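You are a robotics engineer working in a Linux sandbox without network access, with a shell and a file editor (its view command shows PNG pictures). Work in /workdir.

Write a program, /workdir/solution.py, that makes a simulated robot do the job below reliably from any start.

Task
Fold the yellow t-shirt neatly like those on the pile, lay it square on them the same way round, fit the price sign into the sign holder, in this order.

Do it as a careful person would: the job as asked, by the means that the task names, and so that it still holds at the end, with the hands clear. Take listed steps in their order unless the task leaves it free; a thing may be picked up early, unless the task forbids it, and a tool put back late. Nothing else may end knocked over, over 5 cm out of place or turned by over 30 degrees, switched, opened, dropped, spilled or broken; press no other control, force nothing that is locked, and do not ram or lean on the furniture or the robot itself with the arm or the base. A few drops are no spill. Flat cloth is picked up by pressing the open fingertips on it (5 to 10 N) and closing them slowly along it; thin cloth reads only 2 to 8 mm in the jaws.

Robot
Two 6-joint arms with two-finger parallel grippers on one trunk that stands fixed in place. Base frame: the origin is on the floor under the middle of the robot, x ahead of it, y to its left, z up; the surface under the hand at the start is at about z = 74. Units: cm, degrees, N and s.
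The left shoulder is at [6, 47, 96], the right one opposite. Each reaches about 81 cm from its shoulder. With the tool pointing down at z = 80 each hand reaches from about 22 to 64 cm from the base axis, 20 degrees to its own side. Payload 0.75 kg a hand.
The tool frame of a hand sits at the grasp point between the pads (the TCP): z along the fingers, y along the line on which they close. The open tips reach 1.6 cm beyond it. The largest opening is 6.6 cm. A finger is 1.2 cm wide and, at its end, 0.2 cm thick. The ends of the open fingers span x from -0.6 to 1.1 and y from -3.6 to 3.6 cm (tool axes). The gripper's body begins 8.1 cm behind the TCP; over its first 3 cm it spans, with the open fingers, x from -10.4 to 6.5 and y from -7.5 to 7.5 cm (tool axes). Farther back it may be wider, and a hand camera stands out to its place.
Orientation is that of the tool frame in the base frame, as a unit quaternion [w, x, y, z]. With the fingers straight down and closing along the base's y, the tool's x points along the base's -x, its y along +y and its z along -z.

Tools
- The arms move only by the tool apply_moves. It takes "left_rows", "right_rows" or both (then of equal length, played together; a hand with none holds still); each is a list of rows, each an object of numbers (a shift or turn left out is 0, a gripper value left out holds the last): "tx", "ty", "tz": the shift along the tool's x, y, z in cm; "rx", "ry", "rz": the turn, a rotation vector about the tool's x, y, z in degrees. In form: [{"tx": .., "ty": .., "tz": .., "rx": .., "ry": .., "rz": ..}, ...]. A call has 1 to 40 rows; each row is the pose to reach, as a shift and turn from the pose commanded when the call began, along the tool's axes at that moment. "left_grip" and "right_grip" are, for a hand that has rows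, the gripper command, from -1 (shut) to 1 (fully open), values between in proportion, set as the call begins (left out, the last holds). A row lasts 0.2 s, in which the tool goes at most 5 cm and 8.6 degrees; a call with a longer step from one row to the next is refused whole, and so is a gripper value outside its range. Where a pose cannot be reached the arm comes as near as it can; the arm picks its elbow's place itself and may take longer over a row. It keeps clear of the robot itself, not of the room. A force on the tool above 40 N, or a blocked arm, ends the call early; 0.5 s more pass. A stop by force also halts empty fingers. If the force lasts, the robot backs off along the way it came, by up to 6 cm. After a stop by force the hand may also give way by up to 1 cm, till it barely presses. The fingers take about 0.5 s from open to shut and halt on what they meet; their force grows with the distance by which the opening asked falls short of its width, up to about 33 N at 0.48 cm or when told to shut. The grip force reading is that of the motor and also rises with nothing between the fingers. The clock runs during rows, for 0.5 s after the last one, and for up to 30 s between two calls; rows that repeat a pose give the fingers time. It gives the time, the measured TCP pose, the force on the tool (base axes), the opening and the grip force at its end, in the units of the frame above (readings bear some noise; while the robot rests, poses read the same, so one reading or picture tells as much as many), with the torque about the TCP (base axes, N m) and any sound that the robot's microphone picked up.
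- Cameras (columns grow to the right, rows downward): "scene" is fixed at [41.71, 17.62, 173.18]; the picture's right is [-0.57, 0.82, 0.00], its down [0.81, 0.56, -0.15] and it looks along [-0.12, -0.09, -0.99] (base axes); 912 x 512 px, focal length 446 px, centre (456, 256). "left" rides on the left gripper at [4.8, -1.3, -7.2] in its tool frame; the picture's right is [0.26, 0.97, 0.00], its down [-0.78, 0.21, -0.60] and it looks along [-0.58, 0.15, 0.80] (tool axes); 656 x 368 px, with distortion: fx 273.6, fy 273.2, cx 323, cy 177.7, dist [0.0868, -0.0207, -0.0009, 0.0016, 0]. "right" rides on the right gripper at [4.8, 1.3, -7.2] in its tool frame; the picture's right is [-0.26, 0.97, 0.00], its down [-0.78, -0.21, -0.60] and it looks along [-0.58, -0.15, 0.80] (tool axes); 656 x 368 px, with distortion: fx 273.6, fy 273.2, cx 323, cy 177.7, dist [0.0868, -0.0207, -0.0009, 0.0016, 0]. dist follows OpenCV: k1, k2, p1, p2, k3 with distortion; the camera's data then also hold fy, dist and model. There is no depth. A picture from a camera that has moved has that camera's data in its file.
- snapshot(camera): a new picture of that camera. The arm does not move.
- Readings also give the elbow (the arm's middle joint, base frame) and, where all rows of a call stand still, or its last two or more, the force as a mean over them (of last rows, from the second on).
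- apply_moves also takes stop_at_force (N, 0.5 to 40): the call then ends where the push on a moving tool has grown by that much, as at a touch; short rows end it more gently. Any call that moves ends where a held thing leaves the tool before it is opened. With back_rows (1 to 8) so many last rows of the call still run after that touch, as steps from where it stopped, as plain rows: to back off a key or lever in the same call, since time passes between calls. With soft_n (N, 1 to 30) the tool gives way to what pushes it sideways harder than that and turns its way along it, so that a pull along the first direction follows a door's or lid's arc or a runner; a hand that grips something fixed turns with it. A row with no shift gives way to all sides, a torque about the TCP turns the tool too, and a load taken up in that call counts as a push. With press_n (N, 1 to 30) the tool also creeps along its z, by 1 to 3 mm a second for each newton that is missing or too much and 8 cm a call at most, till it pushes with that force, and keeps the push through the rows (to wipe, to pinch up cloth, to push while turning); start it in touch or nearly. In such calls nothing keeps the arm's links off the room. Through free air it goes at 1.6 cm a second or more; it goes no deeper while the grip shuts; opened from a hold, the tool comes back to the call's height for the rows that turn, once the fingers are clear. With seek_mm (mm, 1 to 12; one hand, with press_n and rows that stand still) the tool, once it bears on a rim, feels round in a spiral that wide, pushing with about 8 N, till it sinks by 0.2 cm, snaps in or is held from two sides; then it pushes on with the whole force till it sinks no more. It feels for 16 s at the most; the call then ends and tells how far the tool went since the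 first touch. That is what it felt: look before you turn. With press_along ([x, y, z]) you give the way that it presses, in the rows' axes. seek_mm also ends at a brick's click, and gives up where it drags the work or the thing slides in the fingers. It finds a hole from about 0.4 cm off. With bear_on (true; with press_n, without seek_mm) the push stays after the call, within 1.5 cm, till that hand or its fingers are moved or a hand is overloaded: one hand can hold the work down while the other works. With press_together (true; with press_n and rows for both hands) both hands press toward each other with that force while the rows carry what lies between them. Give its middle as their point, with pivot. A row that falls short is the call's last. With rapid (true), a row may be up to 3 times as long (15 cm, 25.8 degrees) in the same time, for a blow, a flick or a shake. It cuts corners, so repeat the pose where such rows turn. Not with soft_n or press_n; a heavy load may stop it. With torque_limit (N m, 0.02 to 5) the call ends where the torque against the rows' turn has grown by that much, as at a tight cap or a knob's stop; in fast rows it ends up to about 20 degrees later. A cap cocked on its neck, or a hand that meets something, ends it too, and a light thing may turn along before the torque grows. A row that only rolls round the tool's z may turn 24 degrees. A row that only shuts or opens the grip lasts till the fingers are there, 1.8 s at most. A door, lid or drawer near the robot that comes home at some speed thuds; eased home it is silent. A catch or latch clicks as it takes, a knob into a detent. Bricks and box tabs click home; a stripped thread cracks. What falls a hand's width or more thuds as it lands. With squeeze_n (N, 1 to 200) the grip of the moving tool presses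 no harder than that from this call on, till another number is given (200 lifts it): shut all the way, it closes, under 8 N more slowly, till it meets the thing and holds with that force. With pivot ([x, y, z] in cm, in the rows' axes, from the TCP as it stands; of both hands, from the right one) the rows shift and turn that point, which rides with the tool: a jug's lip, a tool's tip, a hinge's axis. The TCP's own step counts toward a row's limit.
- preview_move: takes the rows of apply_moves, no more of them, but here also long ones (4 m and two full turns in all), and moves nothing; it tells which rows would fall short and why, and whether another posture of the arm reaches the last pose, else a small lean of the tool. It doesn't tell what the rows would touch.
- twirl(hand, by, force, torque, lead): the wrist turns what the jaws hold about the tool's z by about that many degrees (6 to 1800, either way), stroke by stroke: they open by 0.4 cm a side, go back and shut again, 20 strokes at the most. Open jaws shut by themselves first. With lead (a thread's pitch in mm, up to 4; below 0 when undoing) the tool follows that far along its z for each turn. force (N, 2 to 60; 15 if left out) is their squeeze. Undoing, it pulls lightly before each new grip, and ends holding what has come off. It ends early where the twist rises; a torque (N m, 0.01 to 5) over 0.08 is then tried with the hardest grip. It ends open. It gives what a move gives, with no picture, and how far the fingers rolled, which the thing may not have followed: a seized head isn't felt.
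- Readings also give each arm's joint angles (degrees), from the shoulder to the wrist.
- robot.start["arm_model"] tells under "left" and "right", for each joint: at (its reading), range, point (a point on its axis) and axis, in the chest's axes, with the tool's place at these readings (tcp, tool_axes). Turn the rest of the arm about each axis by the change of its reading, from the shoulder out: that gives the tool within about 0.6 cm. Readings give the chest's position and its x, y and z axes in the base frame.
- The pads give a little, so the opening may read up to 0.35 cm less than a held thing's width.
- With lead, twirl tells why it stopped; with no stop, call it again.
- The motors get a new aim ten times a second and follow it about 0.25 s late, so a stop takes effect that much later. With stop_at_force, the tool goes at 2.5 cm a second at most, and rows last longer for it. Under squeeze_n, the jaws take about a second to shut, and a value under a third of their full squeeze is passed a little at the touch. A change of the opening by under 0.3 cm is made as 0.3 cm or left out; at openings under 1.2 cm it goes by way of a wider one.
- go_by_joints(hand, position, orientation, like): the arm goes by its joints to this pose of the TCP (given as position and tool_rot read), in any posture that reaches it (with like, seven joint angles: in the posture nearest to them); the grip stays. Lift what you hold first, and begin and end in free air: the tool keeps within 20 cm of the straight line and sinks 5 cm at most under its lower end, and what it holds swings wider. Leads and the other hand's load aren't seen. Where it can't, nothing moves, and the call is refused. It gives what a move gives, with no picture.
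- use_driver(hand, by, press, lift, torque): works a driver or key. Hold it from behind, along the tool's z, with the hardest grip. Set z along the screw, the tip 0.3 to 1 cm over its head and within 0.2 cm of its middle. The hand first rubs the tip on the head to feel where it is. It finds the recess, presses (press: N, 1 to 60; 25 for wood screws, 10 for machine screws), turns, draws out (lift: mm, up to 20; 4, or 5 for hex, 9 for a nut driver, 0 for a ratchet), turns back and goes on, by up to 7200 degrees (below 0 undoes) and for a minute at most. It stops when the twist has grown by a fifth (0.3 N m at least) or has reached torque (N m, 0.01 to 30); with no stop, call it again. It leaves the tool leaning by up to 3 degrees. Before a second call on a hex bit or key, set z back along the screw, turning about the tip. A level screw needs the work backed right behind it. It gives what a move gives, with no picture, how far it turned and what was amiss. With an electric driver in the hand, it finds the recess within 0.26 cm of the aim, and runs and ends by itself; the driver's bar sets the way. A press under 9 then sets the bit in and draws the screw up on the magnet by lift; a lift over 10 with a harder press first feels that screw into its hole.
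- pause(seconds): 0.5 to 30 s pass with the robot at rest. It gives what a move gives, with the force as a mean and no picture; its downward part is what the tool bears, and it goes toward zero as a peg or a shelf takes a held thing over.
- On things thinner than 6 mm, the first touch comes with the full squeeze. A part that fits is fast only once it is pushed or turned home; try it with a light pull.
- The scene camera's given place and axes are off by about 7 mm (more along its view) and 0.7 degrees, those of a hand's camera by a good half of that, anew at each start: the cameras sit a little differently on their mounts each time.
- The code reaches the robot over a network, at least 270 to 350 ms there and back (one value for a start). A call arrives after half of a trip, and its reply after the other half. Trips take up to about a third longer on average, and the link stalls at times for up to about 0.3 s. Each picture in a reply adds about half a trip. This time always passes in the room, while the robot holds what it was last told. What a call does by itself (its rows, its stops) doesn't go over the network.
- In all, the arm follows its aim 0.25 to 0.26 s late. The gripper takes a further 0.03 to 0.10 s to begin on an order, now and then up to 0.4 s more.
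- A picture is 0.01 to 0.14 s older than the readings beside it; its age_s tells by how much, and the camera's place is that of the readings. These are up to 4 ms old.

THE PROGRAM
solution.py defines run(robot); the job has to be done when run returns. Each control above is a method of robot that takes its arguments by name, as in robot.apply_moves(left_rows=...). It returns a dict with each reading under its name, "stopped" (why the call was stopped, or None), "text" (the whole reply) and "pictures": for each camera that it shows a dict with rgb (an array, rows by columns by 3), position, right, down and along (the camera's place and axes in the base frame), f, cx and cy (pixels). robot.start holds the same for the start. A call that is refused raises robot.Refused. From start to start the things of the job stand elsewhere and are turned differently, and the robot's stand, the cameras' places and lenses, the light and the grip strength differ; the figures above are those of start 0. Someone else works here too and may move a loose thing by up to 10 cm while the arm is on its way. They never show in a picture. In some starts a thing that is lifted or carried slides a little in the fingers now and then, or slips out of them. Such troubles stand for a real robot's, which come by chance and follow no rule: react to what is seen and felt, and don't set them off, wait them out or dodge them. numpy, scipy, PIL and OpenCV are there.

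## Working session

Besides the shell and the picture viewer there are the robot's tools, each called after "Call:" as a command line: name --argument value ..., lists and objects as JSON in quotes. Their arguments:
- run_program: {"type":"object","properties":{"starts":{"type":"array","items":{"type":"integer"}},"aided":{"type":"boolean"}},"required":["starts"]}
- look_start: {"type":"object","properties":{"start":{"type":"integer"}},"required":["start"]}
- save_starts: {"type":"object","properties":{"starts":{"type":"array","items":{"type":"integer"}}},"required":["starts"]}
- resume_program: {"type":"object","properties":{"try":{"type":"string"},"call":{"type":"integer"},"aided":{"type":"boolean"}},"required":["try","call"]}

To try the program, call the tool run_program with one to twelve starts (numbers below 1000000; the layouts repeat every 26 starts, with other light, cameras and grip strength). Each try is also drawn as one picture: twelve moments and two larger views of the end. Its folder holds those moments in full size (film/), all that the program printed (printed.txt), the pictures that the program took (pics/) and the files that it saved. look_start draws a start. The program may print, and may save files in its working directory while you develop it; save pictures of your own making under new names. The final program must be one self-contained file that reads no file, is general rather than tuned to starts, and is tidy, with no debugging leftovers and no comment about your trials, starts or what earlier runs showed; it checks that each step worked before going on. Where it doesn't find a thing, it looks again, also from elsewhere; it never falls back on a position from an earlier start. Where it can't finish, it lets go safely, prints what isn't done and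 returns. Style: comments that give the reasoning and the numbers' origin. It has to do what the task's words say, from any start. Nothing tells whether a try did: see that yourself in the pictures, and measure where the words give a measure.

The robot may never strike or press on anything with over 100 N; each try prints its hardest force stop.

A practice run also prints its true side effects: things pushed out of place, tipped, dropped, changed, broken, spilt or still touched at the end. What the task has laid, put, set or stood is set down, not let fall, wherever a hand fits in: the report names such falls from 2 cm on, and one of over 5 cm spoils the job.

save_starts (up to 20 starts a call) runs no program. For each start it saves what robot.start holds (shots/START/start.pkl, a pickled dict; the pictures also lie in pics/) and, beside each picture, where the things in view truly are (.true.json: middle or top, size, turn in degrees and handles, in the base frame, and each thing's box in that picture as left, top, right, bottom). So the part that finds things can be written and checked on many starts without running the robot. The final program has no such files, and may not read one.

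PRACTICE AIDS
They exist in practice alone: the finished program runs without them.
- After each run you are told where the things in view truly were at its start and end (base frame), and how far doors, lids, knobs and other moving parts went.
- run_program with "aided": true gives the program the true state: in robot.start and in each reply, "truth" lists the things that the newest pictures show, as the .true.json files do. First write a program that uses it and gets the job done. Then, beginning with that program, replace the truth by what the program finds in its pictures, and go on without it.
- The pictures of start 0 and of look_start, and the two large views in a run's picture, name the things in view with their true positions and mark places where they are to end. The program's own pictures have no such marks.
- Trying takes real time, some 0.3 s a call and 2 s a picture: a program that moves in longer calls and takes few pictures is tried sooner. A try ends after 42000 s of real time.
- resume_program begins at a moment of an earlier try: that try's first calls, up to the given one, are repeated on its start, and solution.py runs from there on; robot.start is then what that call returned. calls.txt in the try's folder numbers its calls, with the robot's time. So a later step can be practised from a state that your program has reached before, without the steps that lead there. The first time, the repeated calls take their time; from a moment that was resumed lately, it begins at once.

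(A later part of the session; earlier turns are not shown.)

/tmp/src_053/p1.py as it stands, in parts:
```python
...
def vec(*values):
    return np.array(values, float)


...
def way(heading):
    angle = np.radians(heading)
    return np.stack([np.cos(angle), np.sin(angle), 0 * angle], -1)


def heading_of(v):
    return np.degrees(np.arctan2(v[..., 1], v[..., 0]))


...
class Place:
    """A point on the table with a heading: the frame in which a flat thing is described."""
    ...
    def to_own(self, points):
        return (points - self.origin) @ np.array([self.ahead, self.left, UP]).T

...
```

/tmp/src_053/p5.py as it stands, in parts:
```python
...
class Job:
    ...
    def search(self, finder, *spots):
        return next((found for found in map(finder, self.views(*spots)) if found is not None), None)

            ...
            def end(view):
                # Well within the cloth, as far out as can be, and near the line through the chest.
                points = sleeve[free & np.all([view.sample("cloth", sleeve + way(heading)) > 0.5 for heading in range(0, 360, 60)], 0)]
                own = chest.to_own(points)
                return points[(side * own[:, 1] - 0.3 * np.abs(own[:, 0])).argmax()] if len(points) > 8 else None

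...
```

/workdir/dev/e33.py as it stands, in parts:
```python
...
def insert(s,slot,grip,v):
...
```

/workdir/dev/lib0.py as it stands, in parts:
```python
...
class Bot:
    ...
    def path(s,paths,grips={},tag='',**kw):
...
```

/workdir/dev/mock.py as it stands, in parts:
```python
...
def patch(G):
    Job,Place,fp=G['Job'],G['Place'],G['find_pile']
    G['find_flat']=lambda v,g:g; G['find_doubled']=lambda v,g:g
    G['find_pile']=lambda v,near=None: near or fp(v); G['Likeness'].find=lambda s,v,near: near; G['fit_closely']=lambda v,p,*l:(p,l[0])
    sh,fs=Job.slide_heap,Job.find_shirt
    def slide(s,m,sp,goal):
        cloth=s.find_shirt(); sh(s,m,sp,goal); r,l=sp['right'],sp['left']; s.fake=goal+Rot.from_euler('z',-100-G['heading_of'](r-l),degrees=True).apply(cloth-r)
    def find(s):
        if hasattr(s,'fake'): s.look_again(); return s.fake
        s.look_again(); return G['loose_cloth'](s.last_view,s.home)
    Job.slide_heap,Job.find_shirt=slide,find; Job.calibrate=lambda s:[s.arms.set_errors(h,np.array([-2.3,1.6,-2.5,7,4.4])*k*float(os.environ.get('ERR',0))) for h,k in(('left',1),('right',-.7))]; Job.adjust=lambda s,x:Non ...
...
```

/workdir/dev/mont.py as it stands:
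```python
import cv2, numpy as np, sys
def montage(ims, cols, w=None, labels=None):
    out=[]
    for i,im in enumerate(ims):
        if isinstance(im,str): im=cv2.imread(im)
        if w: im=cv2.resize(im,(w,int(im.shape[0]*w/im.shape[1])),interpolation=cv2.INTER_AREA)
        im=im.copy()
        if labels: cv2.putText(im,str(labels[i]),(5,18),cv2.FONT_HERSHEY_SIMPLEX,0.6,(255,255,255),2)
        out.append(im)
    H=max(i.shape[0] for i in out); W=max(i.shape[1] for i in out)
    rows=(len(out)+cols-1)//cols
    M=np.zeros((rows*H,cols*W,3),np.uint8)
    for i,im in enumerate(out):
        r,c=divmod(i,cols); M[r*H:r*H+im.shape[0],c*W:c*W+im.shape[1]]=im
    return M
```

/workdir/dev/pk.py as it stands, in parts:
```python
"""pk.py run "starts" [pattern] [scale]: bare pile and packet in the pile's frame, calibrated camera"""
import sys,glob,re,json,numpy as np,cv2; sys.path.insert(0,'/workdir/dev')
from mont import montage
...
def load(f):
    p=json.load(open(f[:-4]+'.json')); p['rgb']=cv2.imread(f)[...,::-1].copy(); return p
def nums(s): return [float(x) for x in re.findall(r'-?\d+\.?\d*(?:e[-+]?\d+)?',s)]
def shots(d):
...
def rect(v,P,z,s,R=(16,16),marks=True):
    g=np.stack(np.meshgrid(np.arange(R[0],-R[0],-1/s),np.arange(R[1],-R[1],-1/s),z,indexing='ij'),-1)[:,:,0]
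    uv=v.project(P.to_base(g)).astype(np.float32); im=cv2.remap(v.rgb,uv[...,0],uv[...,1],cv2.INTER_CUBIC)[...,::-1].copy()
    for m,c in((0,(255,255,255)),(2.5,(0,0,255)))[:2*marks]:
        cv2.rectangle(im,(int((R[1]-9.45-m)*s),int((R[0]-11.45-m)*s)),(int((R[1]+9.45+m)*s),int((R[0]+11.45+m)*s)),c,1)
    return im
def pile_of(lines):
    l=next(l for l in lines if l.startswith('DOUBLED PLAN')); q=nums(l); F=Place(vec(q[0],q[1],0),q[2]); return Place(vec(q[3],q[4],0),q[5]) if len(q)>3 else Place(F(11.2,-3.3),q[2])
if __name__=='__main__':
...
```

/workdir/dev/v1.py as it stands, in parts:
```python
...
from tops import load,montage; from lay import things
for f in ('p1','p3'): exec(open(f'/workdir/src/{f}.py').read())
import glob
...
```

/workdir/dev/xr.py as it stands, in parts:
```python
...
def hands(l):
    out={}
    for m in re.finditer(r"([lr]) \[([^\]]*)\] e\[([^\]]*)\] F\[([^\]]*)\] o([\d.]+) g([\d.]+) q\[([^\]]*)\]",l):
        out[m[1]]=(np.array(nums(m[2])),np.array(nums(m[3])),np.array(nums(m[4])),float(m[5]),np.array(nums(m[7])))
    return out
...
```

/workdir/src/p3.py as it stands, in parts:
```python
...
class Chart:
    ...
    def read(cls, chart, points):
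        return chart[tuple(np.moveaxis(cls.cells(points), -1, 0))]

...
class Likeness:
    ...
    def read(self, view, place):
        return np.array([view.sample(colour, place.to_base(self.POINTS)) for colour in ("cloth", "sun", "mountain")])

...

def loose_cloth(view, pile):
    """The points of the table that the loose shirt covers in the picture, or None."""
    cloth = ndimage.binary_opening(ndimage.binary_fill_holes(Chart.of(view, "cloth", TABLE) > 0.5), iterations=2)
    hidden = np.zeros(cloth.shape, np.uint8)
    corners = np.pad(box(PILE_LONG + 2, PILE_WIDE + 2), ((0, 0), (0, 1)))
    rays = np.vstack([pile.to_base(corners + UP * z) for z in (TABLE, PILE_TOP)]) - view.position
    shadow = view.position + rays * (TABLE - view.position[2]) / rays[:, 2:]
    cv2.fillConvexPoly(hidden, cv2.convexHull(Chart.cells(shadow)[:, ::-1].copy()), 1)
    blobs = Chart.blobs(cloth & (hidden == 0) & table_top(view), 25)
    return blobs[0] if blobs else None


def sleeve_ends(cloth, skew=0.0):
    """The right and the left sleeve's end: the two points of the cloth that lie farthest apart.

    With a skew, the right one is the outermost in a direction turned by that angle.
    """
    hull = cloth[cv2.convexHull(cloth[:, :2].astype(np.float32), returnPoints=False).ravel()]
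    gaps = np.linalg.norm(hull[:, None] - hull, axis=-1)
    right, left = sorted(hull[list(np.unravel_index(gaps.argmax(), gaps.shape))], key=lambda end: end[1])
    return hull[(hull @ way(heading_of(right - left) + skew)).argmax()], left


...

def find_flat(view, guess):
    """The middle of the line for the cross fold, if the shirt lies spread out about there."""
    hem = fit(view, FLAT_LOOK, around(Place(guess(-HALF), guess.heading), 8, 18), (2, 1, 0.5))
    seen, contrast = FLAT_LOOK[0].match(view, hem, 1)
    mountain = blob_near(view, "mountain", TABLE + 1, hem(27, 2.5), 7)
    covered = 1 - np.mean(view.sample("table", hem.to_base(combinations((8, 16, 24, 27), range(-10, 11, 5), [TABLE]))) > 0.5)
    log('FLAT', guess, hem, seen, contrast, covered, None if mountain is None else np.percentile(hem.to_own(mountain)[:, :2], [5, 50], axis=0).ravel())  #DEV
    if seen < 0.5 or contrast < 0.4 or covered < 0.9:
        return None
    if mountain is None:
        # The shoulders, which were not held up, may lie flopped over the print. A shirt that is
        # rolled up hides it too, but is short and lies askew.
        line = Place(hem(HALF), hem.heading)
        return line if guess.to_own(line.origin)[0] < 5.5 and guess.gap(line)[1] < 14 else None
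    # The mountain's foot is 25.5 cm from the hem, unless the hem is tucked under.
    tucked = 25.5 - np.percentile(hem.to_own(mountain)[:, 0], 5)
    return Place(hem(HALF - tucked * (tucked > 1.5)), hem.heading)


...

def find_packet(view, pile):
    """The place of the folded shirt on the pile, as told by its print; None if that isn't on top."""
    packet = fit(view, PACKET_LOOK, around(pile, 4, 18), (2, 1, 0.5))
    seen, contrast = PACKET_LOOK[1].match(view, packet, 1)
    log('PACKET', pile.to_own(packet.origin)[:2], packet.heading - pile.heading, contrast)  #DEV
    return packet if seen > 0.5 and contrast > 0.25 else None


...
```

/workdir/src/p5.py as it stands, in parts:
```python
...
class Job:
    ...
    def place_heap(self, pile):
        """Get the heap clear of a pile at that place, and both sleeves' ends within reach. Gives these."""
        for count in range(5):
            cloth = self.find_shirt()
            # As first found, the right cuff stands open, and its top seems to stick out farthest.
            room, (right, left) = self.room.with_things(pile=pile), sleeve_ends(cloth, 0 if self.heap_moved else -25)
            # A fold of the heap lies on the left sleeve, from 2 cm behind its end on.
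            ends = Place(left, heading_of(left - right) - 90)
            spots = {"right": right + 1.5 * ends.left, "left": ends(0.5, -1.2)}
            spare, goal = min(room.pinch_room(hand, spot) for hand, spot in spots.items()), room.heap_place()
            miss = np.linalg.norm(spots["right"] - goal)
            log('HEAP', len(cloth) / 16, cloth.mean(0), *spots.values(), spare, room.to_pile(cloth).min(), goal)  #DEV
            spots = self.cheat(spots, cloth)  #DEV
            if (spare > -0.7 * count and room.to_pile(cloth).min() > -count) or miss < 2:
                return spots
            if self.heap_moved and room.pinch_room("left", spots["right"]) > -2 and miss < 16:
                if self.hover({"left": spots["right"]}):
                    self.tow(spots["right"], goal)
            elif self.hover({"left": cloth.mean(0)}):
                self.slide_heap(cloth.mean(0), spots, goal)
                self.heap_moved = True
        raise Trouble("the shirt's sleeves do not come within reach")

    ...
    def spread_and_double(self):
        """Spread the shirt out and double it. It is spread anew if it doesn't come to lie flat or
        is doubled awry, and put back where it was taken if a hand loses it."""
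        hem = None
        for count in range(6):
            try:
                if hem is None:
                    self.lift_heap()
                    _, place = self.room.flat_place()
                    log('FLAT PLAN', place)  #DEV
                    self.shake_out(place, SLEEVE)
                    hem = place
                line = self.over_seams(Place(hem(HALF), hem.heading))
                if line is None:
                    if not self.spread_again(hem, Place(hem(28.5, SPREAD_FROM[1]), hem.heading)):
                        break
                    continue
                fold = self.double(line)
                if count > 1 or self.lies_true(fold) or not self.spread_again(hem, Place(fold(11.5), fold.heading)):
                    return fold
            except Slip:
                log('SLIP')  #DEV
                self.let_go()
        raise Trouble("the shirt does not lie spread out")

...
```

View /workdir/view/a.jpg

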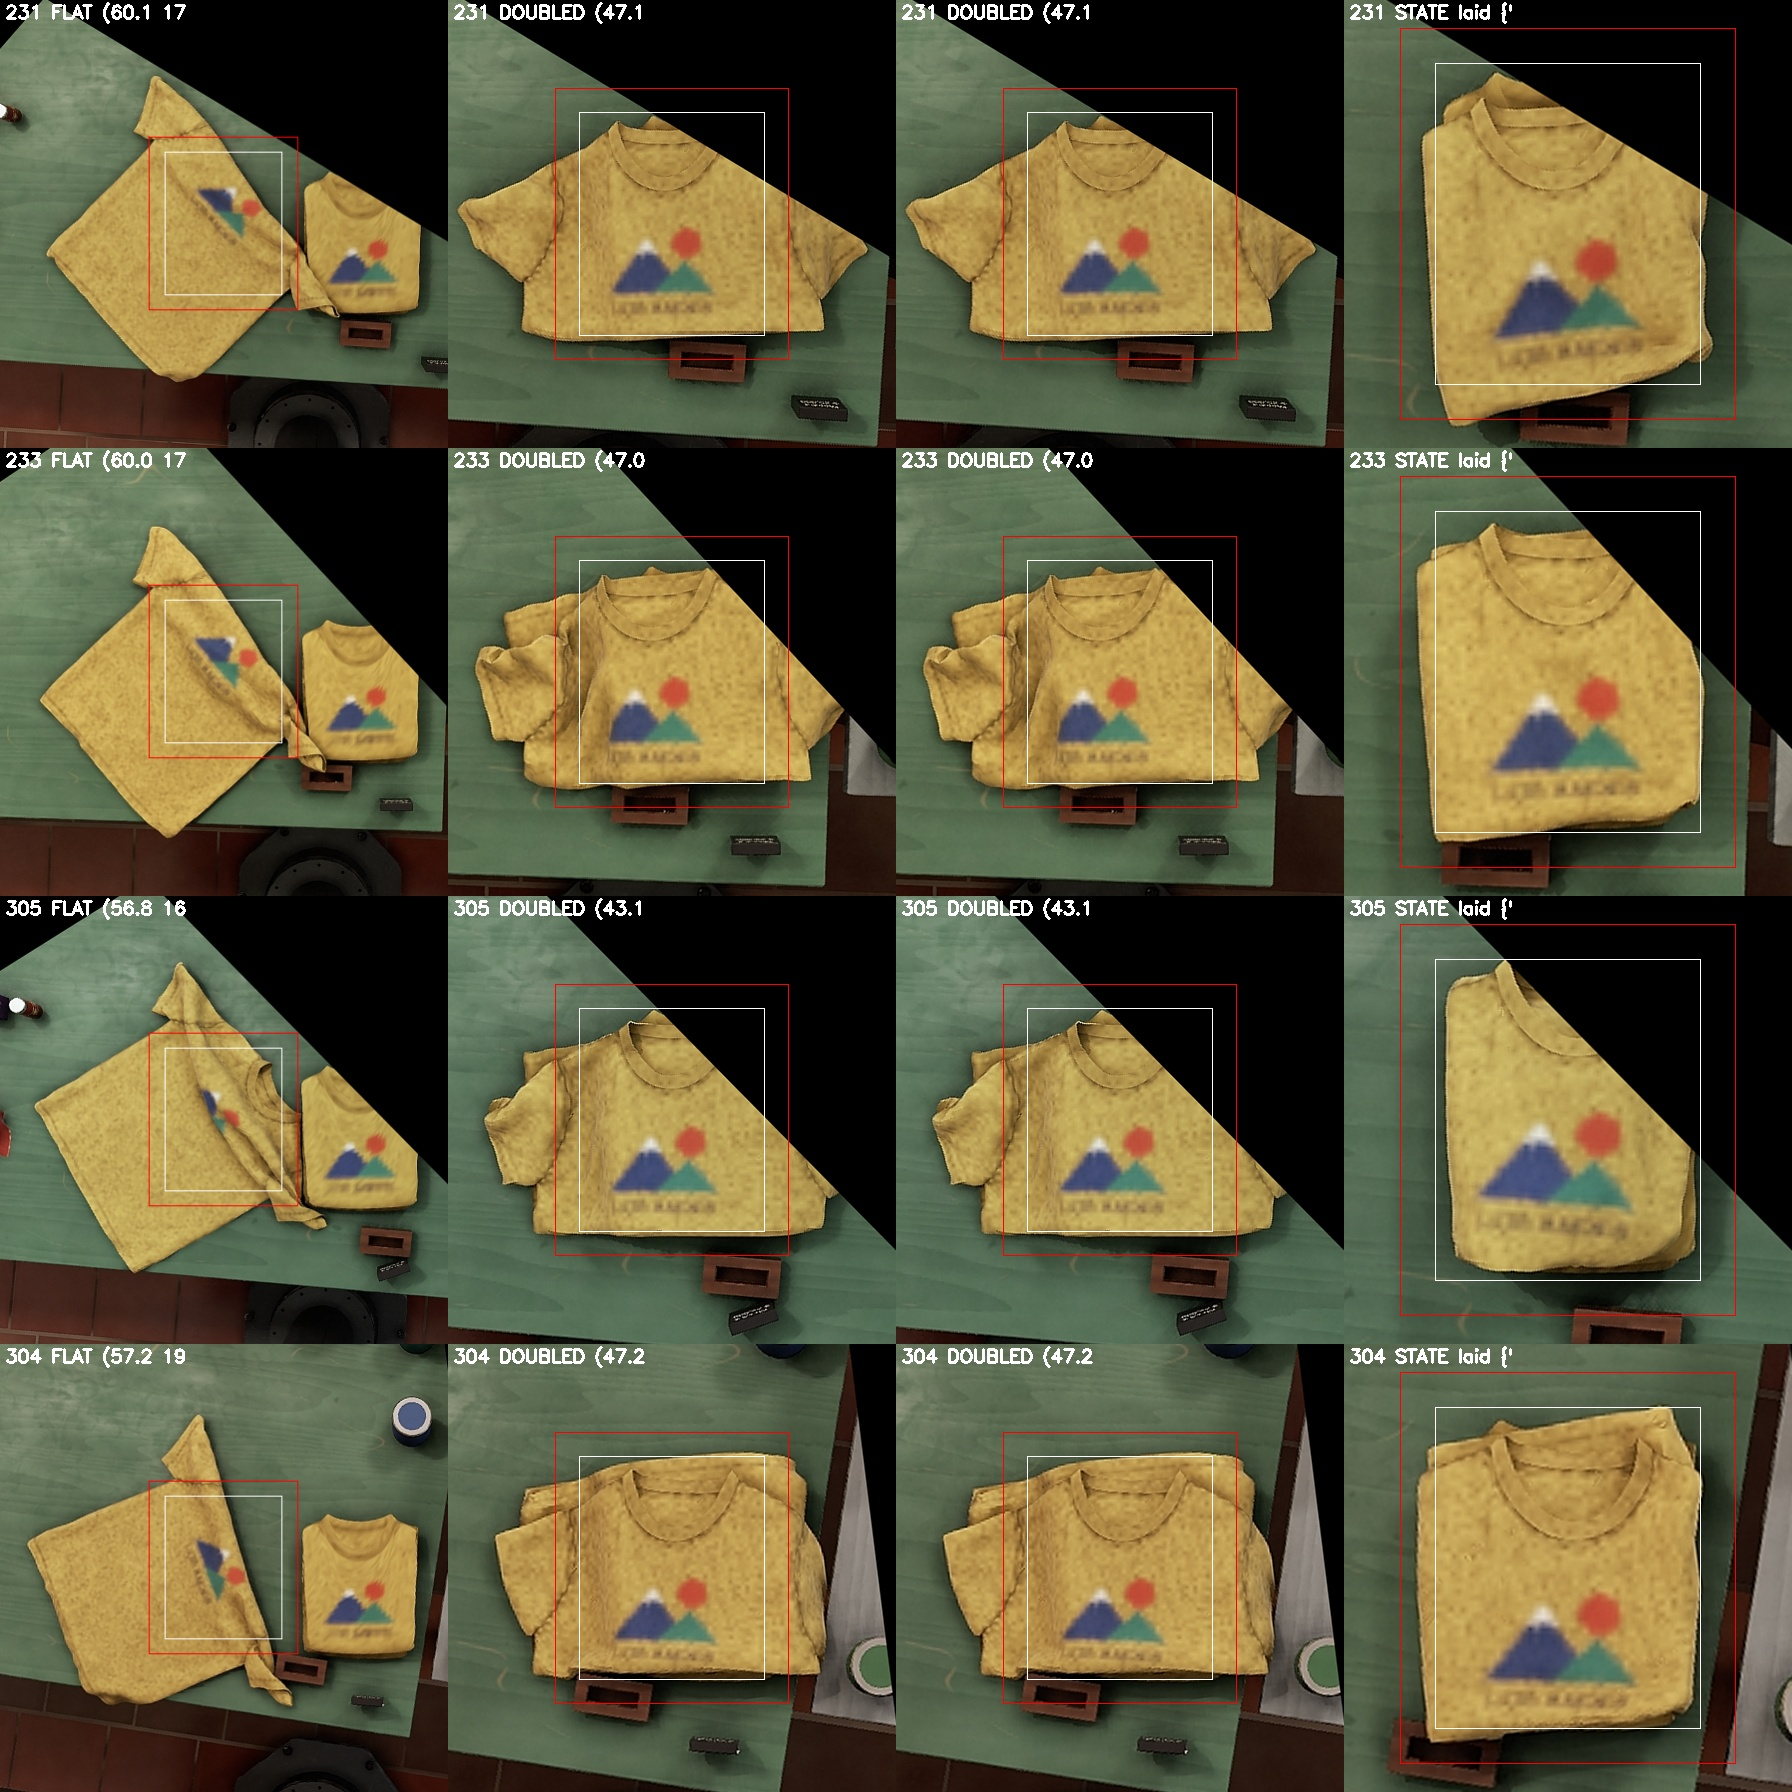

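```bash
cd /workdir && for d in runs/053_start*; do echo -n "$(basename $d) "; grep -E "^(HEM|PACKET|TROUBLE|SLIP|PILE MOVED|DOUBLED \()" $d/log.txt | cut -c1-110 | tr '\n' '|'; echo; done; python3 - <<'EOF'
import sys; sys.path.insert(0,'dev')
from pk import *
lines,get=shots('runs/053_start231'); P=pile_of(lines)
i0=[i for i,l in enumerate(lines) if l.startswith('DOUBLED PLAN')][0]
for l in lines[i0:]:
    if l.startswith('  snap') and 'own' in l:
        q=np.array(nums(l[l.index('own'):])[:15]).reshape(5,3); print(l[:12],P.to_own(q).round(1).tolist())
    elif l.startswith(('HEM','GRIP','HELD','   miss','   REL')): print(l[:150])
    elif l.startswith('[') and ('pinch' in l or 'carry' in l):
        m=re.findall(r'([lr]) \[([^\]]*)\]',l); print(l[:22],[(h,P.to_own(np.array(nums(p))).round(1).tolist()) for h,p in m])
    if l.startswith('PACKET'): break
EOF
```

```text
053_start210 DOUBLED (38.0 -9.9 h3.2) (35.5 -8.0 h5.8) [-2.42  2.02] 4.3 1.0 0.6520844|DOUBLED (38.0 -9.9 h3.2) (37.1 -8.1 h5.1) [-0.85  1.87] 3.1 1.0 0.6956044|DOUBLED (38.0 -9.9 h3.2) (37.1 -8.1 h5.1) [-0.85  1.86] 3.24 1.0 0.69977343|HEM 34.38 8.06 0.38 [-3.9  -0.45 10.04]|PACKET [-1.06 -0.04] -0.02 0.7220497|
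053_start212 DOUBLED (43.2 -1.1 h4.0) (42.9 0.7 h5.0) [-0.11  1.76] 1.67 1.0 0.6640206|DOUBLED (43.2 -1.1 h4.0) (43.1 0.8 h3.7) [0.04 1.94] -0.49 1.0 0.64487505|HEM 30.94 9.88 0.32 [-4.12 -0.25  9.56]|PACKET [0.41 0.17] -3.0 0.67192405|
053_start231 DOUBLED (47.1 -4.8 h3.3) (46.2 -4.1 h3.3) [-0.83  0.69] -0.03 1.0 0.7072473|DOUBLED (47.1 -4.8 h3.3) (46.2 -4.1 h2.9) [-0.89  0.68] -0.62 1.0 0.7144601|HEM 31.06 0.0 0.34 [-3.82 -0.23  9.11]|HEM 35.19 0.0 0.34 [-3.85 -0.08  9.22]|PACKET [-1.21  0.66] 4.99 0.6336468|TROUBLE the shirt does not lie neatly folded and square on the pile|
053_start233 DOUBLED (47.0 -5.6 h1.7) (45.8 -4.1 h3.2) [-1.07  1.54] 2.48 1.0 0.60255915|DOUBLED (47.0 -5.6 h1.7) (45.8 -4.1 h2.7) [-1.13  1.59] 1.6 1.0 0.59730023|HEM 41.44 7.0 0.34 [-3.8  -0.41  9.18]|PACKET [-0.25  0.16] 0.11 0.7023816|
053_start235 DOUBLED (43.7 -2.8 h9.3) (42.3 -1.7 h8.1) [-1.2   1.28] -2.02 1.0 0.57617044|DOUBLED (43.7 -2.8 h9.3) (42.5 -2.7 h8.6) [-1.17  0.33] -1.2 1.0 0.5925124|HEM 37.19 5.75 0.37 [-3.8  -0.69  9.36]|PACKET [-0.39  1.04] -2.27 0.571169|
053_start242 DOUBLED (39.0 -7.3 h7.8) (38.6 -5.8 h8.0) [-0.16  1.53] 0.44 1.0 0.6325602|DOUBLED (39.0 -7.3 h7.8) (38.6 -6.0 h8.2) [-0.13  1.33] 0.66 1.0 0.63841647|HEM 34.62 6.81 0.29 [-3.89 -0.73  9.8 ]|PACKET [-0.75  0.69] 2.0 0.6637621|
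053_start244 DOUBLED (42.5 0.6 h16.2) (41.8 1.7 h16.6) [-0.36  1.22] 0.61 1.0 0.7106783|DOUBLED (42.5 0.6 h16.2) (41.8 1.7 h16.5) [-0.36  1.23] 0.54 1.0 0.71055967|HEM 38.5 7.19 0.41 [-3.62 -1.23  9.4 ]|PACKET [-0.18  1.01] -1.88 0.68502194|
053_start246 DOUBLED (44.6 -4.1 h9.1) (43.8 -3.0 h10.8) [-0.67  1.25] 2.8 1.0 0.69504905|DOUBLED (44.6 -4.1 h9.1) (43.8 -3.0 h10.8) [-0.67  1.24] 2.83 1.0 0.69253445|HEM 31.06 8.69 0.29 [-3.84 -0.86  9.01]|PACKET [ 0.13 -0.65] -1.84 0.7681877|
053_start249 TROUBLE the shirt does not lie spread out|
053_start302 DOUBLED (43.9 -2.8 h1.7) (43.3 -1.0 h3.9) [-0.58  1.89] 3.64 1.0 0.5637861|DOUBLED (43.9 -2.8 h1.7) (43.3 -1.0 h4.0) [-0.59  1.88] 3.8 1.0 0.55224913|HEM 36.0 5.62 0.3 [-3.95 -0.39  9.32]|PACKET [ 0.42 -1.08] -2.44 0.6789253|
053_start304 DOUBLED (47.2 -4.7 h8.7) (45.6 -4.6 h6.1) [-1.53  0.3 ] -4.26 1.0 0.6742188|DOUBLED (47.2 -4.7 h8.7) (45.6 -4.6 h6.1) [-1.53  0.3 ] -4.24 1.0 0.6726485|HEM 55.19 5.06 0.38 [-3.82 -0.73  9.03]|PACKET [-1.72 -0.16] -4.54 0.6967771|PACKET [-0.27  0.51] -4.94 0.6405141|
053_start305 DOUBLED (43.1 -6.4 h5.2) (42.1 -6.2 h3.3) [-1.02  0.31] -3.15 1.0 0.74885553|DOUBLED (43.1 -6.4 h5.2) (42.1 -6.2 h3.4) [-1.    0.32] -3.05 1.0 0.7512536|HEM 38.06 5.06 0.31 [-3.89 -0.2   9.53]|PACKET [ 0.86 -0.09] -7.7 0.7972395|
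[155 carry t=302.7 w=2 [('l', [17.7, 30.3, 105.9]), ('r', [-3.5, 11.6, 108.8])]
[156 carry t=306.0 w=2 [('l', [14.8, 18.5, 106.8]), ('r', [14.3, -9.7, 110.4])]
[157 carry t=307.5 w=2 [('l', [14.6, 18.7, 100.8]), ('r', [14.3, -9.8, 104.4])]
   miss [ 1.19 -0.35 -0.81] [ 1.07  1.01 -0.55]
[158 carry t=309.0 w=2 [('l', [13.4, 19.1, 96.5]), ('r', [13.1, -10.6, 99.3])]
   miss [ 0.   -0.02  0.68] [-0.19  0.1   0.09]
[159 carry t=310.7 w=2 [('l', [7.4, 18.9, 90.3]), ('r', [7.5, -10.9, 92.1])]
   miss [-0.23 -0.02 -2.06] [-0.17 -0.33 -3.38]
[160 carry t=312.6 w=2 [('l', [-0.0, 19.0, 84.6]), ('r', [-0.0, -10.9, 88.6])]
   miss [-0.51  0.19 -1.39] [-0.35 -0.22 -0.38]
[161 carry t=314.3 w=2 [('l', [-6.0, 19.1, 80.5]), ('r', [-6.2, -11.0, 83.5])]
   miss [-0.16  0.2   0.01] [-0.05 -0.23 -0.01]
[162 carry t=315.6 w=2 [('l', [-8.4, 19.0, 78.8]), ('r', [-8.7, -10.9, 81.7])]
   miss [-0.06  0.12  0.11] [-0.1  -0.16 -0.17]
[163 carry t=316.7 w=2 [('l', [-10.5, 18.8, 78.2]), ('r', [-10.7, -10.8, 81.4])]
   miss [-0.01 -0.   -0.07] [ 0.15 -0.04  0.02]
  snap 171 s [[3.1, 20.6, 74.9], [10.6, -8.6, 78.5], [-2.7, -15.4, 74.5], [2.0, 24.7, 74.4], [9.4, 3.6, 78.9]]
  snap 172 s [[3.1, 20.6, 74.9], [10.6, -8.6, 78.5], [-2.7, -15.4, 74.5], [2.0, 24.7, 74.4], [9.4, 3.6, 78.9]]
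  snap 174 s [[3.1, 20.6, 74.9], [10.6, -8.6, 78.5], [-2.7, -15.4, 74.5], [2.0, 24.7, 74.4], [9.4, 3.6, 78.9]]
[175 pinch t=337.8 w=2 [('r', [7.0, -4.8, 82.0]), ('l', [-9.5, -2.3, 81.0])]
[176 pinch t=339.8 w=2 [('r', [7.6, -4.5, 80.4]), ('l', [-9.4, -2.6, 79.5])]
[177 pinch t=341.7 w=2 [('r', [7.7, -4.5, 80.4])]
[178 pinch t=343.7 w=2 [('r', [7.8, -4.7, 80.2])]
GRIP right [(0.49, 7.5), (0.34, 32.8)]
[182 pinch t=350.5 w=2 [('l', [-9.4, -2.7, 79.5])]
[183 pinch t=352.7 w=2 [('l', [-8.8, -2.4, 79.6])]
GRIP left [(0.34, 33.3)]
HELD AT [ 3.46 -8.   79.23] [20.34 -7.77 79.08] [-8.29 -3.95 79.23] [ 8.6  -3.82 79.08] {'right': np.float64(35.94627366557019), 'left': np.float64(-3
  snap 185 s [[3.9, 19.9, 75.0], [10.1, -6.4, 79.4], [-1.9, -15.3, 74.4], [1.9, 24.5, 74.4], [9.8, 2.5, 78.9]]
[186 carry t=357.3 w=3 [('r', [4.0, -4.6, 89.0])]
  snap 187 s [[5.3, 18.4, 75.0], [5.9, -5.3, 84.4], [2.4, -12.7, 74.9], [2.9, 23.5, 74.3], [7.5, 0.5, 83.3]]
HEM 31.06 0.0 0.34 [-3.82 -0.23  9.11]
[188 carry t=359.2 w=3 [('r', [5.2, -4.6, 88.4])]
[189 carry t=361.6 w=3 [('r', [6.8, -4.7, 80.3])]
[191 pinch t=365.4 w=3 [('r', [6.8, -5.9, 81.4])]
[192 pinch t=366.8 w=3 [('r', [7.2, -5.7, 80.5])]
[193 pinch t=368.7 w=3 [('r', [7.3, -5.7, 80.5])]
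[194 pinch t=370.4 w=3 [('r', [7.4, -5.9, 80.3])]
GRIP right [(0.46, 10.0), (0.34, 33.3)]
  snap 198 s [[5.4, 18.2, 74.9], [7.8, -6.7, 78.2], [0.9, -13.2, 74.7], [3.1, 23.3, 74.3], [9.2, 1.1, 79.3]]
[199 carry t=378.8 w=3 [('r', [3.6, -5.8, 89.2])]
  snap 200 s [[6.0, 17.6, 74.9], [4.8, -6.5, 86.1], [2.2, -12.7, 74.9], [3.7, 22.7, 74.3], [7.0, -0.3, 83.8]]
HEM 35.19 0.0 0.34 [-3.85 -0.08  9.22]
[201 carry t=380.8 w=3 [('r', [4.8, -5.7, 88.6])]
[202 carry t=383.1 w=3 [('r', [6.4, -5.7, 80.3])]
[204 pinch t=386.9 w=3 [('r', [6.9, -5.6, 81.8])]
[205 pinch t=388.4 w=3 [('r', [7.1, -5.7, 80.5])]
[206 pinch t=390.3 w=3 [('r', [7.2, -5.7, 80.5])]
[207 pinch t=392.0 w=3 [('r', [7.4, -6.0, 80.3])]
GRIP right [(0.42, 33.2)]
[209 carry t=396.0 w=3 [('l', [-9.0, -3.4, 87.4]), ('r', [7.5, -5.4, 87.8])]
[210 carry t=399.5 w=3 [('l', [-6.0, -5.9, 115.9]), ('r', [9.8, -5.5, 113.9])]
[211 carry t=401.0 w=3 [('l', [-6.4, -6.5, 109.6]), ('r', [9.4, -6.0, 111.1])]
   miss [ 1.31 -2.06 -1.91] [ 1.34  1.04 -0.85]
[212 carry t=402.7 w=3 [('l', [-8.0, -4.3, 104.7]), ('r', [7.8, -7.1, 106.6])]
   miss [-0.45 -0.04 -1.83] [-0.41 -0.17 -0.14]
[213 carry t=404.2 w=3 [('l', [-7.9, 1.1, 101.4]), ('r', [7.9, -2.2, 101.5])]
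   miss [-0.34  0.44 -0.35] [-0.25 -0.27  0.02]
[214 carry t=405.7 w=3 [('l', [-7.7, 5.1, 96.8]), ('r', [8.1, 2.4, 96.8])]
   miss [-0.21  0.13 -0.19] [ 0.02 -0.11  0.36]
[215 carry t=406.9 w=3 [('l', [-7.7, 9.0, 96.9]), ('r', [8.1, 6.6, 96.5])]
   miss [-0.07  0.08 -0.18] [0.12 0.14 0.21]
[216 carry t=408.2 w=3 [('l', [-7.6, 12.8, 97.0]), ('r', [7.9, 10.6, 96.2])]
   miss [ 0.09 -0.03 -0.06] [0.16 0.14 0.23]
[217 carry t=409.6 w=3 [('l', [-7.6, 12.8, 95.6]), ('r', [7.7, 10.6, 92.7])]
   miss [0.08 0.46 2.63] [-0.07  0.51  0.78]
[218 carry t=410.9 w=3 [('l', [-8.0, 10.0, 91.5]), ('r', [7.7, 7.2, 88.8])]
   miss [-0.34  0.18 -0.56] [-0.29 -0.37 -2.57]
[219 carry t=412.2 w=3 [('l', [-7.7, 5.8, 89.9]), ('r', [7.9, 3.5, 87.4])]
   miss [ 0.13 -0.01  0.3 ] [-0.03 -0.17 -1.91]
[220 carry t=413.9 w=3 [('l', [-8.9, -1.3, 84.1]), ('r', [6.9, -3.5, 84.0])]
   miss [-0.28  0.02  0.22] [-0.5  -0.24 -0.54]
[221 carry t=415.2 w=3 [('l', [-9.1, -4.2, 81.5]), ('r', [6.8, -6.2, 81.8])]
   miss [-0.09  0.1   0.08] [-0.28 -0.02 -0.6 ]
[222 carry t=416.4 w=3 [('l', [-8.8, -4.7, 81.9]), ('r', [6.9, -6.3, 82.3])]
   miss [ 0.19 -0.38  0.57] [-0.03 -0.1  -0.14]
  snap 230 s [[3.7, 0.6, 78.3], [7.4, -7.1, 78.4], [0.1, 1.7, 79.8], [-0.6, -2.9, 78.4], [8.3, 1.0, 78.6]]
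   REL [3.7, 0.6, 7.4, -7.1, 0.1, 1.7, -0.6, -2.8, 8.3, 1.1] [-9.1, -10.0, 9.9, -7.8, 6.1, 10.6, -14.6, 8.5] 82.1
  snap 231 s [[3.7, 0.6, 78.3], [7.4, -7.1, 78.4], [0.1, 1.7, 79.8], [-0.6, -2.9, 78.4], [8.3, 1.0, 78.6]]
```

```bash
cd /workdir && python3 - <<'EOF'
import re
def show(f,names):
    s=open(f'src/{f}.py').read()
    for n in names:
        m=re.search(r'^( *)def '+n+r'\(.*?(?=^\1(?:def |class |@)|^# ---|^\S|\Z)',s[s.index('def '+n+'(')-4 if s[s.index('def '+n+'(')-1]==' ' else s.index('def '+n+'('):],re.S|re.M)
        print(m.group(0))
show('p3',['sleeve_ends','loose_cloth','find_flat','jutting','find_packet'])
show('p4',['pinch_room','flat_place','heap_place'])
EOF
python3 dev/pk.py 053 "304" "^STATE laid;^STATE squared" 16 2
```

```text
def sleeve_ends(cloth, skew=0.0):
    """The right and the left sleeve's end: the two points of the cloth that lie farthest apart.

    With a skew, the right one is the outermost in a direction turned by that angle.
    """
    hull = cloth[cv2.convexHull(cloth[:, :2].astype(np.float32), returnPoints=False).ravel()]
    gaps = np.linalg.norm(hull[:, None] - hull, axis=-1)
    right, left = sorted(hull[list(np.unravel_index(gaps.argmax(), gaps.shape))], key=lambda end: end[1])
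    return hull[(hull @ way(heading_of(right - left) + skew)).argmax()], left



def loose_cloth(view, pile):
    """The points of the table that the loose shirt covers in the picture, or None."""
    cloth = ndimage.binary_opening(ndimage.binary_fill_holes(Chart.of(view, "cloth", TABLE) > 0.5), iterations=2)
    hidden = np.zeros(cloth.shape, np.uint8)
    corners = np.pad(box(PILE_LONG + 2, PILE_WIDE + 2), ((0, 0), (0, 1)))
    rays = np.vstack([pile.to_base(corners + UP * z) for z in (TABLE, PILE_TOP)]) - view.position
    shadow = view.position + rays * (TABLE - view.position[2]) / rays[:, 2:]
    cv2.fillConvexPoly(hidden, cv2.convexHull(Chart.cells(shadow)[:, ::-1].copy()), 1)
    blobs = Chart.blobs(cloth & (hidden == 0) & table_top(view), 25)
    return blobs[0] if blobs else None



def find_flat(view, guess):
    """The middle of the line for the cross fold, if the shirt lies spread out about there."""
    hem = fit(view, FLAT_LOOK, around(Place(guess(-HALF), guess.heading), 8, 18), (2, 1, 0.5))
    seen, contrast = FLAT_LOOK[0].match(view, hem, 1)
    mountain = blob_near(view, "mountain", TABLE + 1, hem(27, 2.5), 7)
    covered = 1 - np.mean(view.sample("table", hem.to_base(combinations((8, 16, 24, 27), range(-10, 11, 5), [TABLE]))) > 0.5)
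    log('FLAT', guess, hem, seen, contrast, covered, None if mountain is None else np.percentile(hem.to_own(mountain)[:, :2], [5, 50], axis=0).ravel())  #DEV
    if seen < 0.5 or contrast < 0.4 or covered < 0.9:
        return None
    if mountain is None:
        # The shoulders, which were not held up, may lie flopped over the print. A shirt that is
        # rolled up hides it too, but is short and lies askew.
        line = Place(hem(HALF), hem.heading)
        return line if guess.to_own(line.origin)[0] < 5.5 and guess.gap(line)[1] < 14 else None
    # The mountain's foot is 25.5 cm from the hem, unless the hem is tucked under.
    tucked = 25.5 - np.percentile(hem.to_own(mountain)[:, 0], 5)
    return Place(hem(HALF - tucked * (tucked > 1.5)), hem.heading)



def jutting(view, pile):
    """How far cloth juts out beyond the pile's box."""
    cloth = blob_near(view, "cloth", PILE_TOP + 1, pile.origin, 10)
    return np.inf if cloth is None else np.percentile(pile.outside(cloth, PILE_LONG, PILE_WIDE), 99.7)

def find_packet(view, pile):
    """The place of the folded shirt on the pile, as told by its print; None if that isn't on top."""
    packet = fit(view, PACKET_LOOK, around(pile, 4, 18), (2, 1, 0.5))
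    seen, contrast = PACKET_LOOK[1].match(view, packet, 1)
    log('PACKET', pile.to_own(packet.origin)[:2], packet.heading - pile.heading, contrast)  #DEV
    return packet if seen > 0.5 and contrast > 0.25 else None



    def pinch_room(self, hand, points):
        """The room to spare (cm) for a pinch at these points; below 0 there is none."""
        surface = np.where(self.to_pile(points) < 0, PILE_TOP, TABLE)
        out = distance(hand, points)
        back = (SHOULDER[hand] - points) * vec(1, 1, 0) / out[..., None]
        best = -9.0
        for tilt in (0, 20, 30, 40, 47):
            sin, cos = np.sin(np.radians(tilt)), np.cos(np.radians(tilt))
            z = surface + TIP * cos + 0.5 * sin
            spare = reach(z, tilt) + TIP * sin - out - 1.3
            for behind in (8.1, 11.1):            # the gripper's body, 6.5 cm deep, must clear things
                under = points + back * ((behind + TIP) * sin + 6.5 * cos)
                spare = np.where(z + behind * cos - 6.5 * sin < self.height(under, 2.5) + 1, -9, spare)
            best = np.maximum(best, spare)
        return np.minimum.reduce([best, np.abs(self.to_pile(points)) - 3.5, self.to_holder(points) - 4.5,
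                                  self.to_sign(points) - 8, self.to_clutter(points) - 6,
                                  points[..., 0] - self.edge - 3, out - 24])


    def flat_place(self):
        """The cost of the best place for the spread shirt, and that place: the middle of its hem."""
        right_room = np.minimum(self.pinch_room("right", self.GRID), self.to_pile(self.GRID) - 3.5)
        seams, right_room, options = self.GRID[right_room > -2], right_room[right_room > -2], []
        for heading in range(-75, 21, 5):
            u, v = way(heading), way(heading + 90)
            hem = seams + v * SEAM - u * HALF
            hands = hem + u * SPREAD_FROM[0] + v * SPREAD_FROM[1]
            body = hem + offsets(heading, (0, 7, 14, 22), (-16, -8, 0, 8, 16))
            overhang = self.edge - body[..., 0].min(0)
            spare = np.minimum.reduce([
                right_room, self.pinch_room("left", seams + 2 * SEAM * v), self.to_pile(body).min(0) - 1,
                self.to_holder(body).min(0) - 1, 8 - overhang, hem[:, 0] - self.edge - 3, body[..., 0].min(0) - 22,
                self.to_clutter(hem + offsets(heading, (0, 16, 32), (-20, 0, 20))).min(0) - 2,
                self.to_sign(hands + offsets(heading, (22, 31), (-SLEEVE, -10, 0))).min(0) - 7,
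                reach(108) - 1 - distance("right", hands - 3 * u - SLEEVE * v),
                reach(82) - distance("left", hands + 30 * u + SLEEVE * v)])
            cost = (-3 * np.minimum(spare, 2.5) - 10 * np.minimum(spare, 0) + 0.5 * np.maximum(overhang, 0) + 3 * np.maximum(overhang - 3, 0)
                    + 6 * Chart.read(self.unseen, body).mean(0) + abs(heading) / 30)
            options.append((cost.min(), heading, Place(hem[cost.argmin()], heading)))
        return min(options)[::2]


    def heap_place(self):
        """Where the heap's right sleeve should be pinched, with the heap to the left of it."""
        body = self.GRID + offsets(0, (-7, 7), (7, 14, 21))
        spare = np.minimum.reduce([self.pinch_room("right", self.GRID), self.pinch_room("left", self.GRID + way(80) * 21),
                                   self.to_pile(self.GRID) - 3.5, self.to_pile(body).min(0),
                                   self.to_holder(body).min(0), body[..., 0].min(0) - self.edge])
        cost = np.linalg.norm(self.GRID - vec(self.edge + 12, 14, 0), axis=1) - 5 * np.minimum(spare, 3)
        return self.GRID[(cost + 30 * Chart.read(self.unseen, body).mean(0)).argmin()]
```

View /workdir/view/a.jpg

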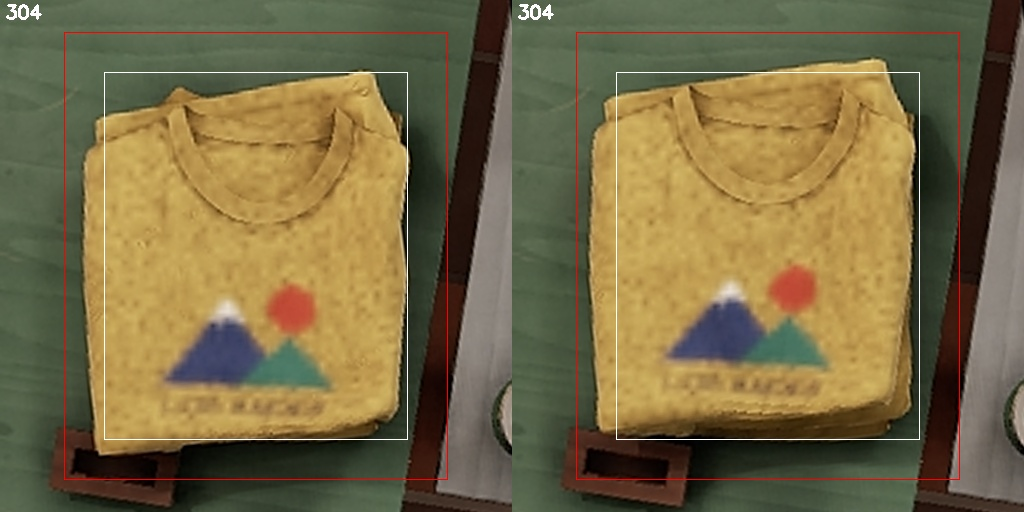

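```bash
cd /workdir && cat > dev/heaps.py <<'EOF'
import sys,pickle; sys.path.insert(0,'/workdir/dev')
from pk import *
D=[]
for d in sorted(glob.glob('/workdir/runs/0[45]*_start*')):
    try: lines,get=shots(d)
    except Exception as e: continue
    hits=[i for i,l in enumerate(lines) if l.startswith('HEAP')]; last=None
    for k,i in enumerate(hits):
        sn=[l for l in lines[:i] if l.startswith('  snap') and 'own' in l]
        if not sn: continue
        l=sn[-1]; q=nums(l[l.index('own'):]); own=np.array(q[:15]).reshape(5,3)
        if len(q)<19: continue
        if last is not None and np.abs(own-last).max()<0.3: continue
        last=own
        try: v=get('^HEAP',k)
        except Exception: continue
        pile=Place(vec(q[16],q[17],0),q[18]); c=loose_cloth(v,pile)
        if c is None: continue
        moved=any('slide_heap' in x for x in lines[:i]); m=c.mean(0)
        D.append(dict(name=d[-12:]+'#%d'%k,cloth=c,own=own,moved=moved,im=rect(v,Place(m,0),74.3,7,(20,22),False),m=m))
pickle.dump(D,open('/tmp/heaps.pkl','wb')); print(len(D))
EOF
python3 dev/heaps.py && python3 - <<'EOF'
import sys,pickle; sys.path.insert(0,'/workdir/dev')
from pk import *
D=[d for d in pickle.load(open('/tmp/heaps.pkl','rb')) if d['moved']]; print(len(D))
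def ends(cloth,sl,sr):
    hull = cloth[cv2.convexHull(cloth[:, :2].astype(np.float32), returnPoints=False).ravel()]
    gaps = np.linalg.norm(hull[:, None] - hull, axis=-1)
    right, left = sorted(hull[list(np.unravel_index(gaps.argmax(), gaps.shape))], key=lambda end: end[1])
    h=heading_of(left-right)
    return hull[(hull @ way(h+180+sr)).argmax()], hull[(hull @ way(h+sl)).argmax()],h,hull
for s in (-15,0,10,15,20,25,30,40):
    e=np.array([[np.linalg.norm((a-b)[:2]) for a,b in zip(ends(d['cloth'],s,-s)[:2],d['own'][2:4])] for d in D])
    print(s,'right',e[:,0].mean().round(2),np.sort(e[:,0])[-6:].round(1),'left',e[:,1].mean().round(2),np.sort(e[:,1])[-6:].round(1))
L=[]
for d in D:
    r,l,h,hull=ends(d['cloth'],0,0); e=[np.linalg.norm((a-b)[:2]) for a,b in zip((r,l),d['own'][2:4])]
    if max(e)>2.6 or len(d['cloth'])/16>385:
        im=d['im'].copy()
        px=lambda p:(int((22-(p[1]-d['m'][1]))*7),int((20-(p[0]-d['m'][0]))*7))
        for p in d['own'][2:4]: cv2.circle(im,px(p),4,(255,0,0),-1)
        for p in (r,l): cv2.circle(im,px(p),4,(0,0,255),1)
        L.append((im,d['name']+' %d'%h))
cv2.imwrite('/workdir/view/a.jpg',montage([a for a,_ in L],5,None,[b for _,b in L]))
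EOF
```

```text
0
0Traceback (most recent call last):
  File "<stdin>", line 12, in <module>
IndexError: too many indices for array: array is 1-dimensional, but 2 were indexed
```

View /workdir/view/a.jpg

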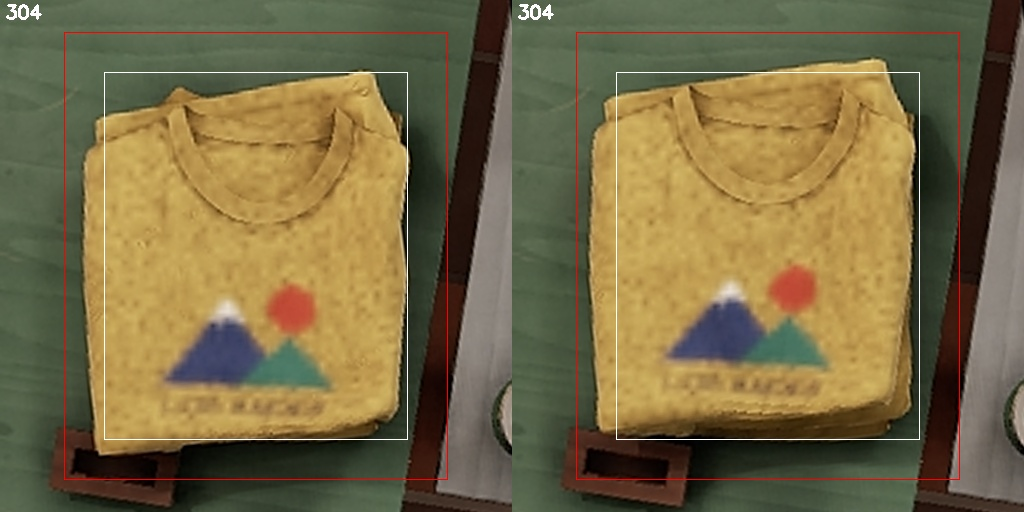

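```bash
cd /workdir && grep -B1 "^HEAP" runs/053_start249/log.txt | cut -c1-260; python3 - <<'EOF'
s=open('/workdir/dev/heaps.py').read()
s=s.replace("        if len(q)<19: continue\n","")
s=s.replace("pile=Place(vec(q[16],q[17],0),q[18]); c","pl=[x for x in lines[:i] if x.startswith(('SURVEY','PILE want','PILE MOVED'))][-1]; w=nums(pl); w=w[6:9] if pl.startswith('SURVEY') else w[3:6]; pile=Place(vec(w[0],w[1],0),w[2]); c")
open('/workdir/dev/heaps.py','w').write(s)
EOF
python3 dev/heaps.py; cat > /tmp/h2.py <<'EOF'
import sys,pickle; sys.path.insert(0,'/workdir/dev')
from pk import *
D=[d for d in pickle.load(open('/tmp/heaps.pkl','rb')) if d['moved']]; print(len(D))
def ends(cloth,sl,sr):
    hull = cloth[cv2.convexHull(cloth[:, :2].astype(np.float32), returnPoints=False).ravel()]
    gaps = np.linalg.norm(hull[:, None] - hull, axis=-1)
    right, left = sorted(hull[list(np.unravel_index(gaps.argmax(), gaps.shape))], key=lambda end: end[1])
    h=heading_of(left-right)
    return hull[(hull @ way(h+180+sr)).argmax()], hull[(hull @ way(h+sl)).argmax()],h,hull
for s in (-15,0,10,15,20,25,30,40):
    e=np.array([[np.linalg.norm((a-b)[:2]) for a,b in zip(ends(d['cloth'],s,-s)[:2],d['own'][2:4])] for d in D])
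    print(s,'right',e[:,0].mean().round(2),np.sort(e[:,0])[-6:].round(1),'left',e[:,1].mean().round(2),np.sort(e[:,1])[-6:].round(1))
L=[]
for d in D:
    r,l,h,hull=ends(d['cloth'],0,0); e=[np.linalg.norm((a-b)[:2]) for a,b in zip((r,l),d['own'][2:4])]
    if max(e)>2.6 or len(d['cloth'])/16>385:
        im=d['im'].copy()
        px=lambda p:(int((22-(p[1]-d['m'][1]))*7),int((20-(p[0]-d['m'][0]))*7))
        for p in d['own'][2:4]: cv2.circle(im,px(p),4,(255,0,0),-1)
        for p in (r,l): cv2.circle(im,px(p),4,(0,0,255),1)
        L.append((im,d['name']+' %d'%h))
cv2.imwrite('/workdir/view/a.jpg',montage([a for a,_ in L],5,None,[b for _,b in L]))
EOF
python3 /tmp/h2.py
```

```text
   FIND PILE (67.9 8.2 h-24.0) 1.0 0.8197751
HEAP 276.75 [53.07 29.92  0.  ] [53.28 18.98  0.  ] [50.67 40.38  0.  ] -8.76 13.63 [41. 12.  0.]
--
   FIND PILE (67.9 8.2 h-24.0) 1.0 0.8204262
HEAP 451.5 [46.97 25.1   0.  ] [42.55 11.89  0.  ] [52.52 35.7   0.  ] 1.86 5.81 [41. 12.  0.]
--
   FIND PILE (56.5 -5.3 h-4.2) 1.0 0.80274695
HEAP 449.62 [46.95 24.89  0.  ] [42.55 11.64  0.  ] [52.52 35.45  0.  ] 2.03 4.81 [41. 12.  0.]
130
70
-15 right 1.67 [2.4 2.7 2.7 2.8 2.9 2.9] left 2.6 [3.3 3.3 3.4 3.7 4.2 8. ]
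0 right 1.46 [ 1.8  1.9  2.   2.2  7.3 11. ] left 2.63 [3.5 3.6 3.7 3.7 4.3 6.5]
10 right 1.44 [ 1.7  1.8  2.   2.2  7.3 11. ] left 2.6 [3.4 3.5 3.6 3.7 3.7 4.3]
15 right 1.44 [ 1.7  1.8  2.   2.2  7.3 11. ] left 2.6 [3.4 3.5 3.6 3.7 3.7 4.3]
20 right 1.52 [ 1.7  2.   2.2  7.2  7.3 11. ] left 2.61 [3.4 3.5 3.6 3.7 3.7 4.3]
25 right 1.63 [ 2.2  3.9  7.2  7.3  7.5 11. ] left 2.73 [3.7 3.7 5.1 5.1 5.8 6. ]
30 right 1.81 [ 4.5  4.6  7.2  7.5  8.1 11.8] left 3.08 [5.2 5.3 5.8 6.  7.6 8.6]
40 right 3.45 [ 6.2  7.   7.2  8.1  8.1 11.8] left 5.15 [8.9 8.9 9.  9.1 9.3 9.3]
```

View /workdir/view/a.jpg

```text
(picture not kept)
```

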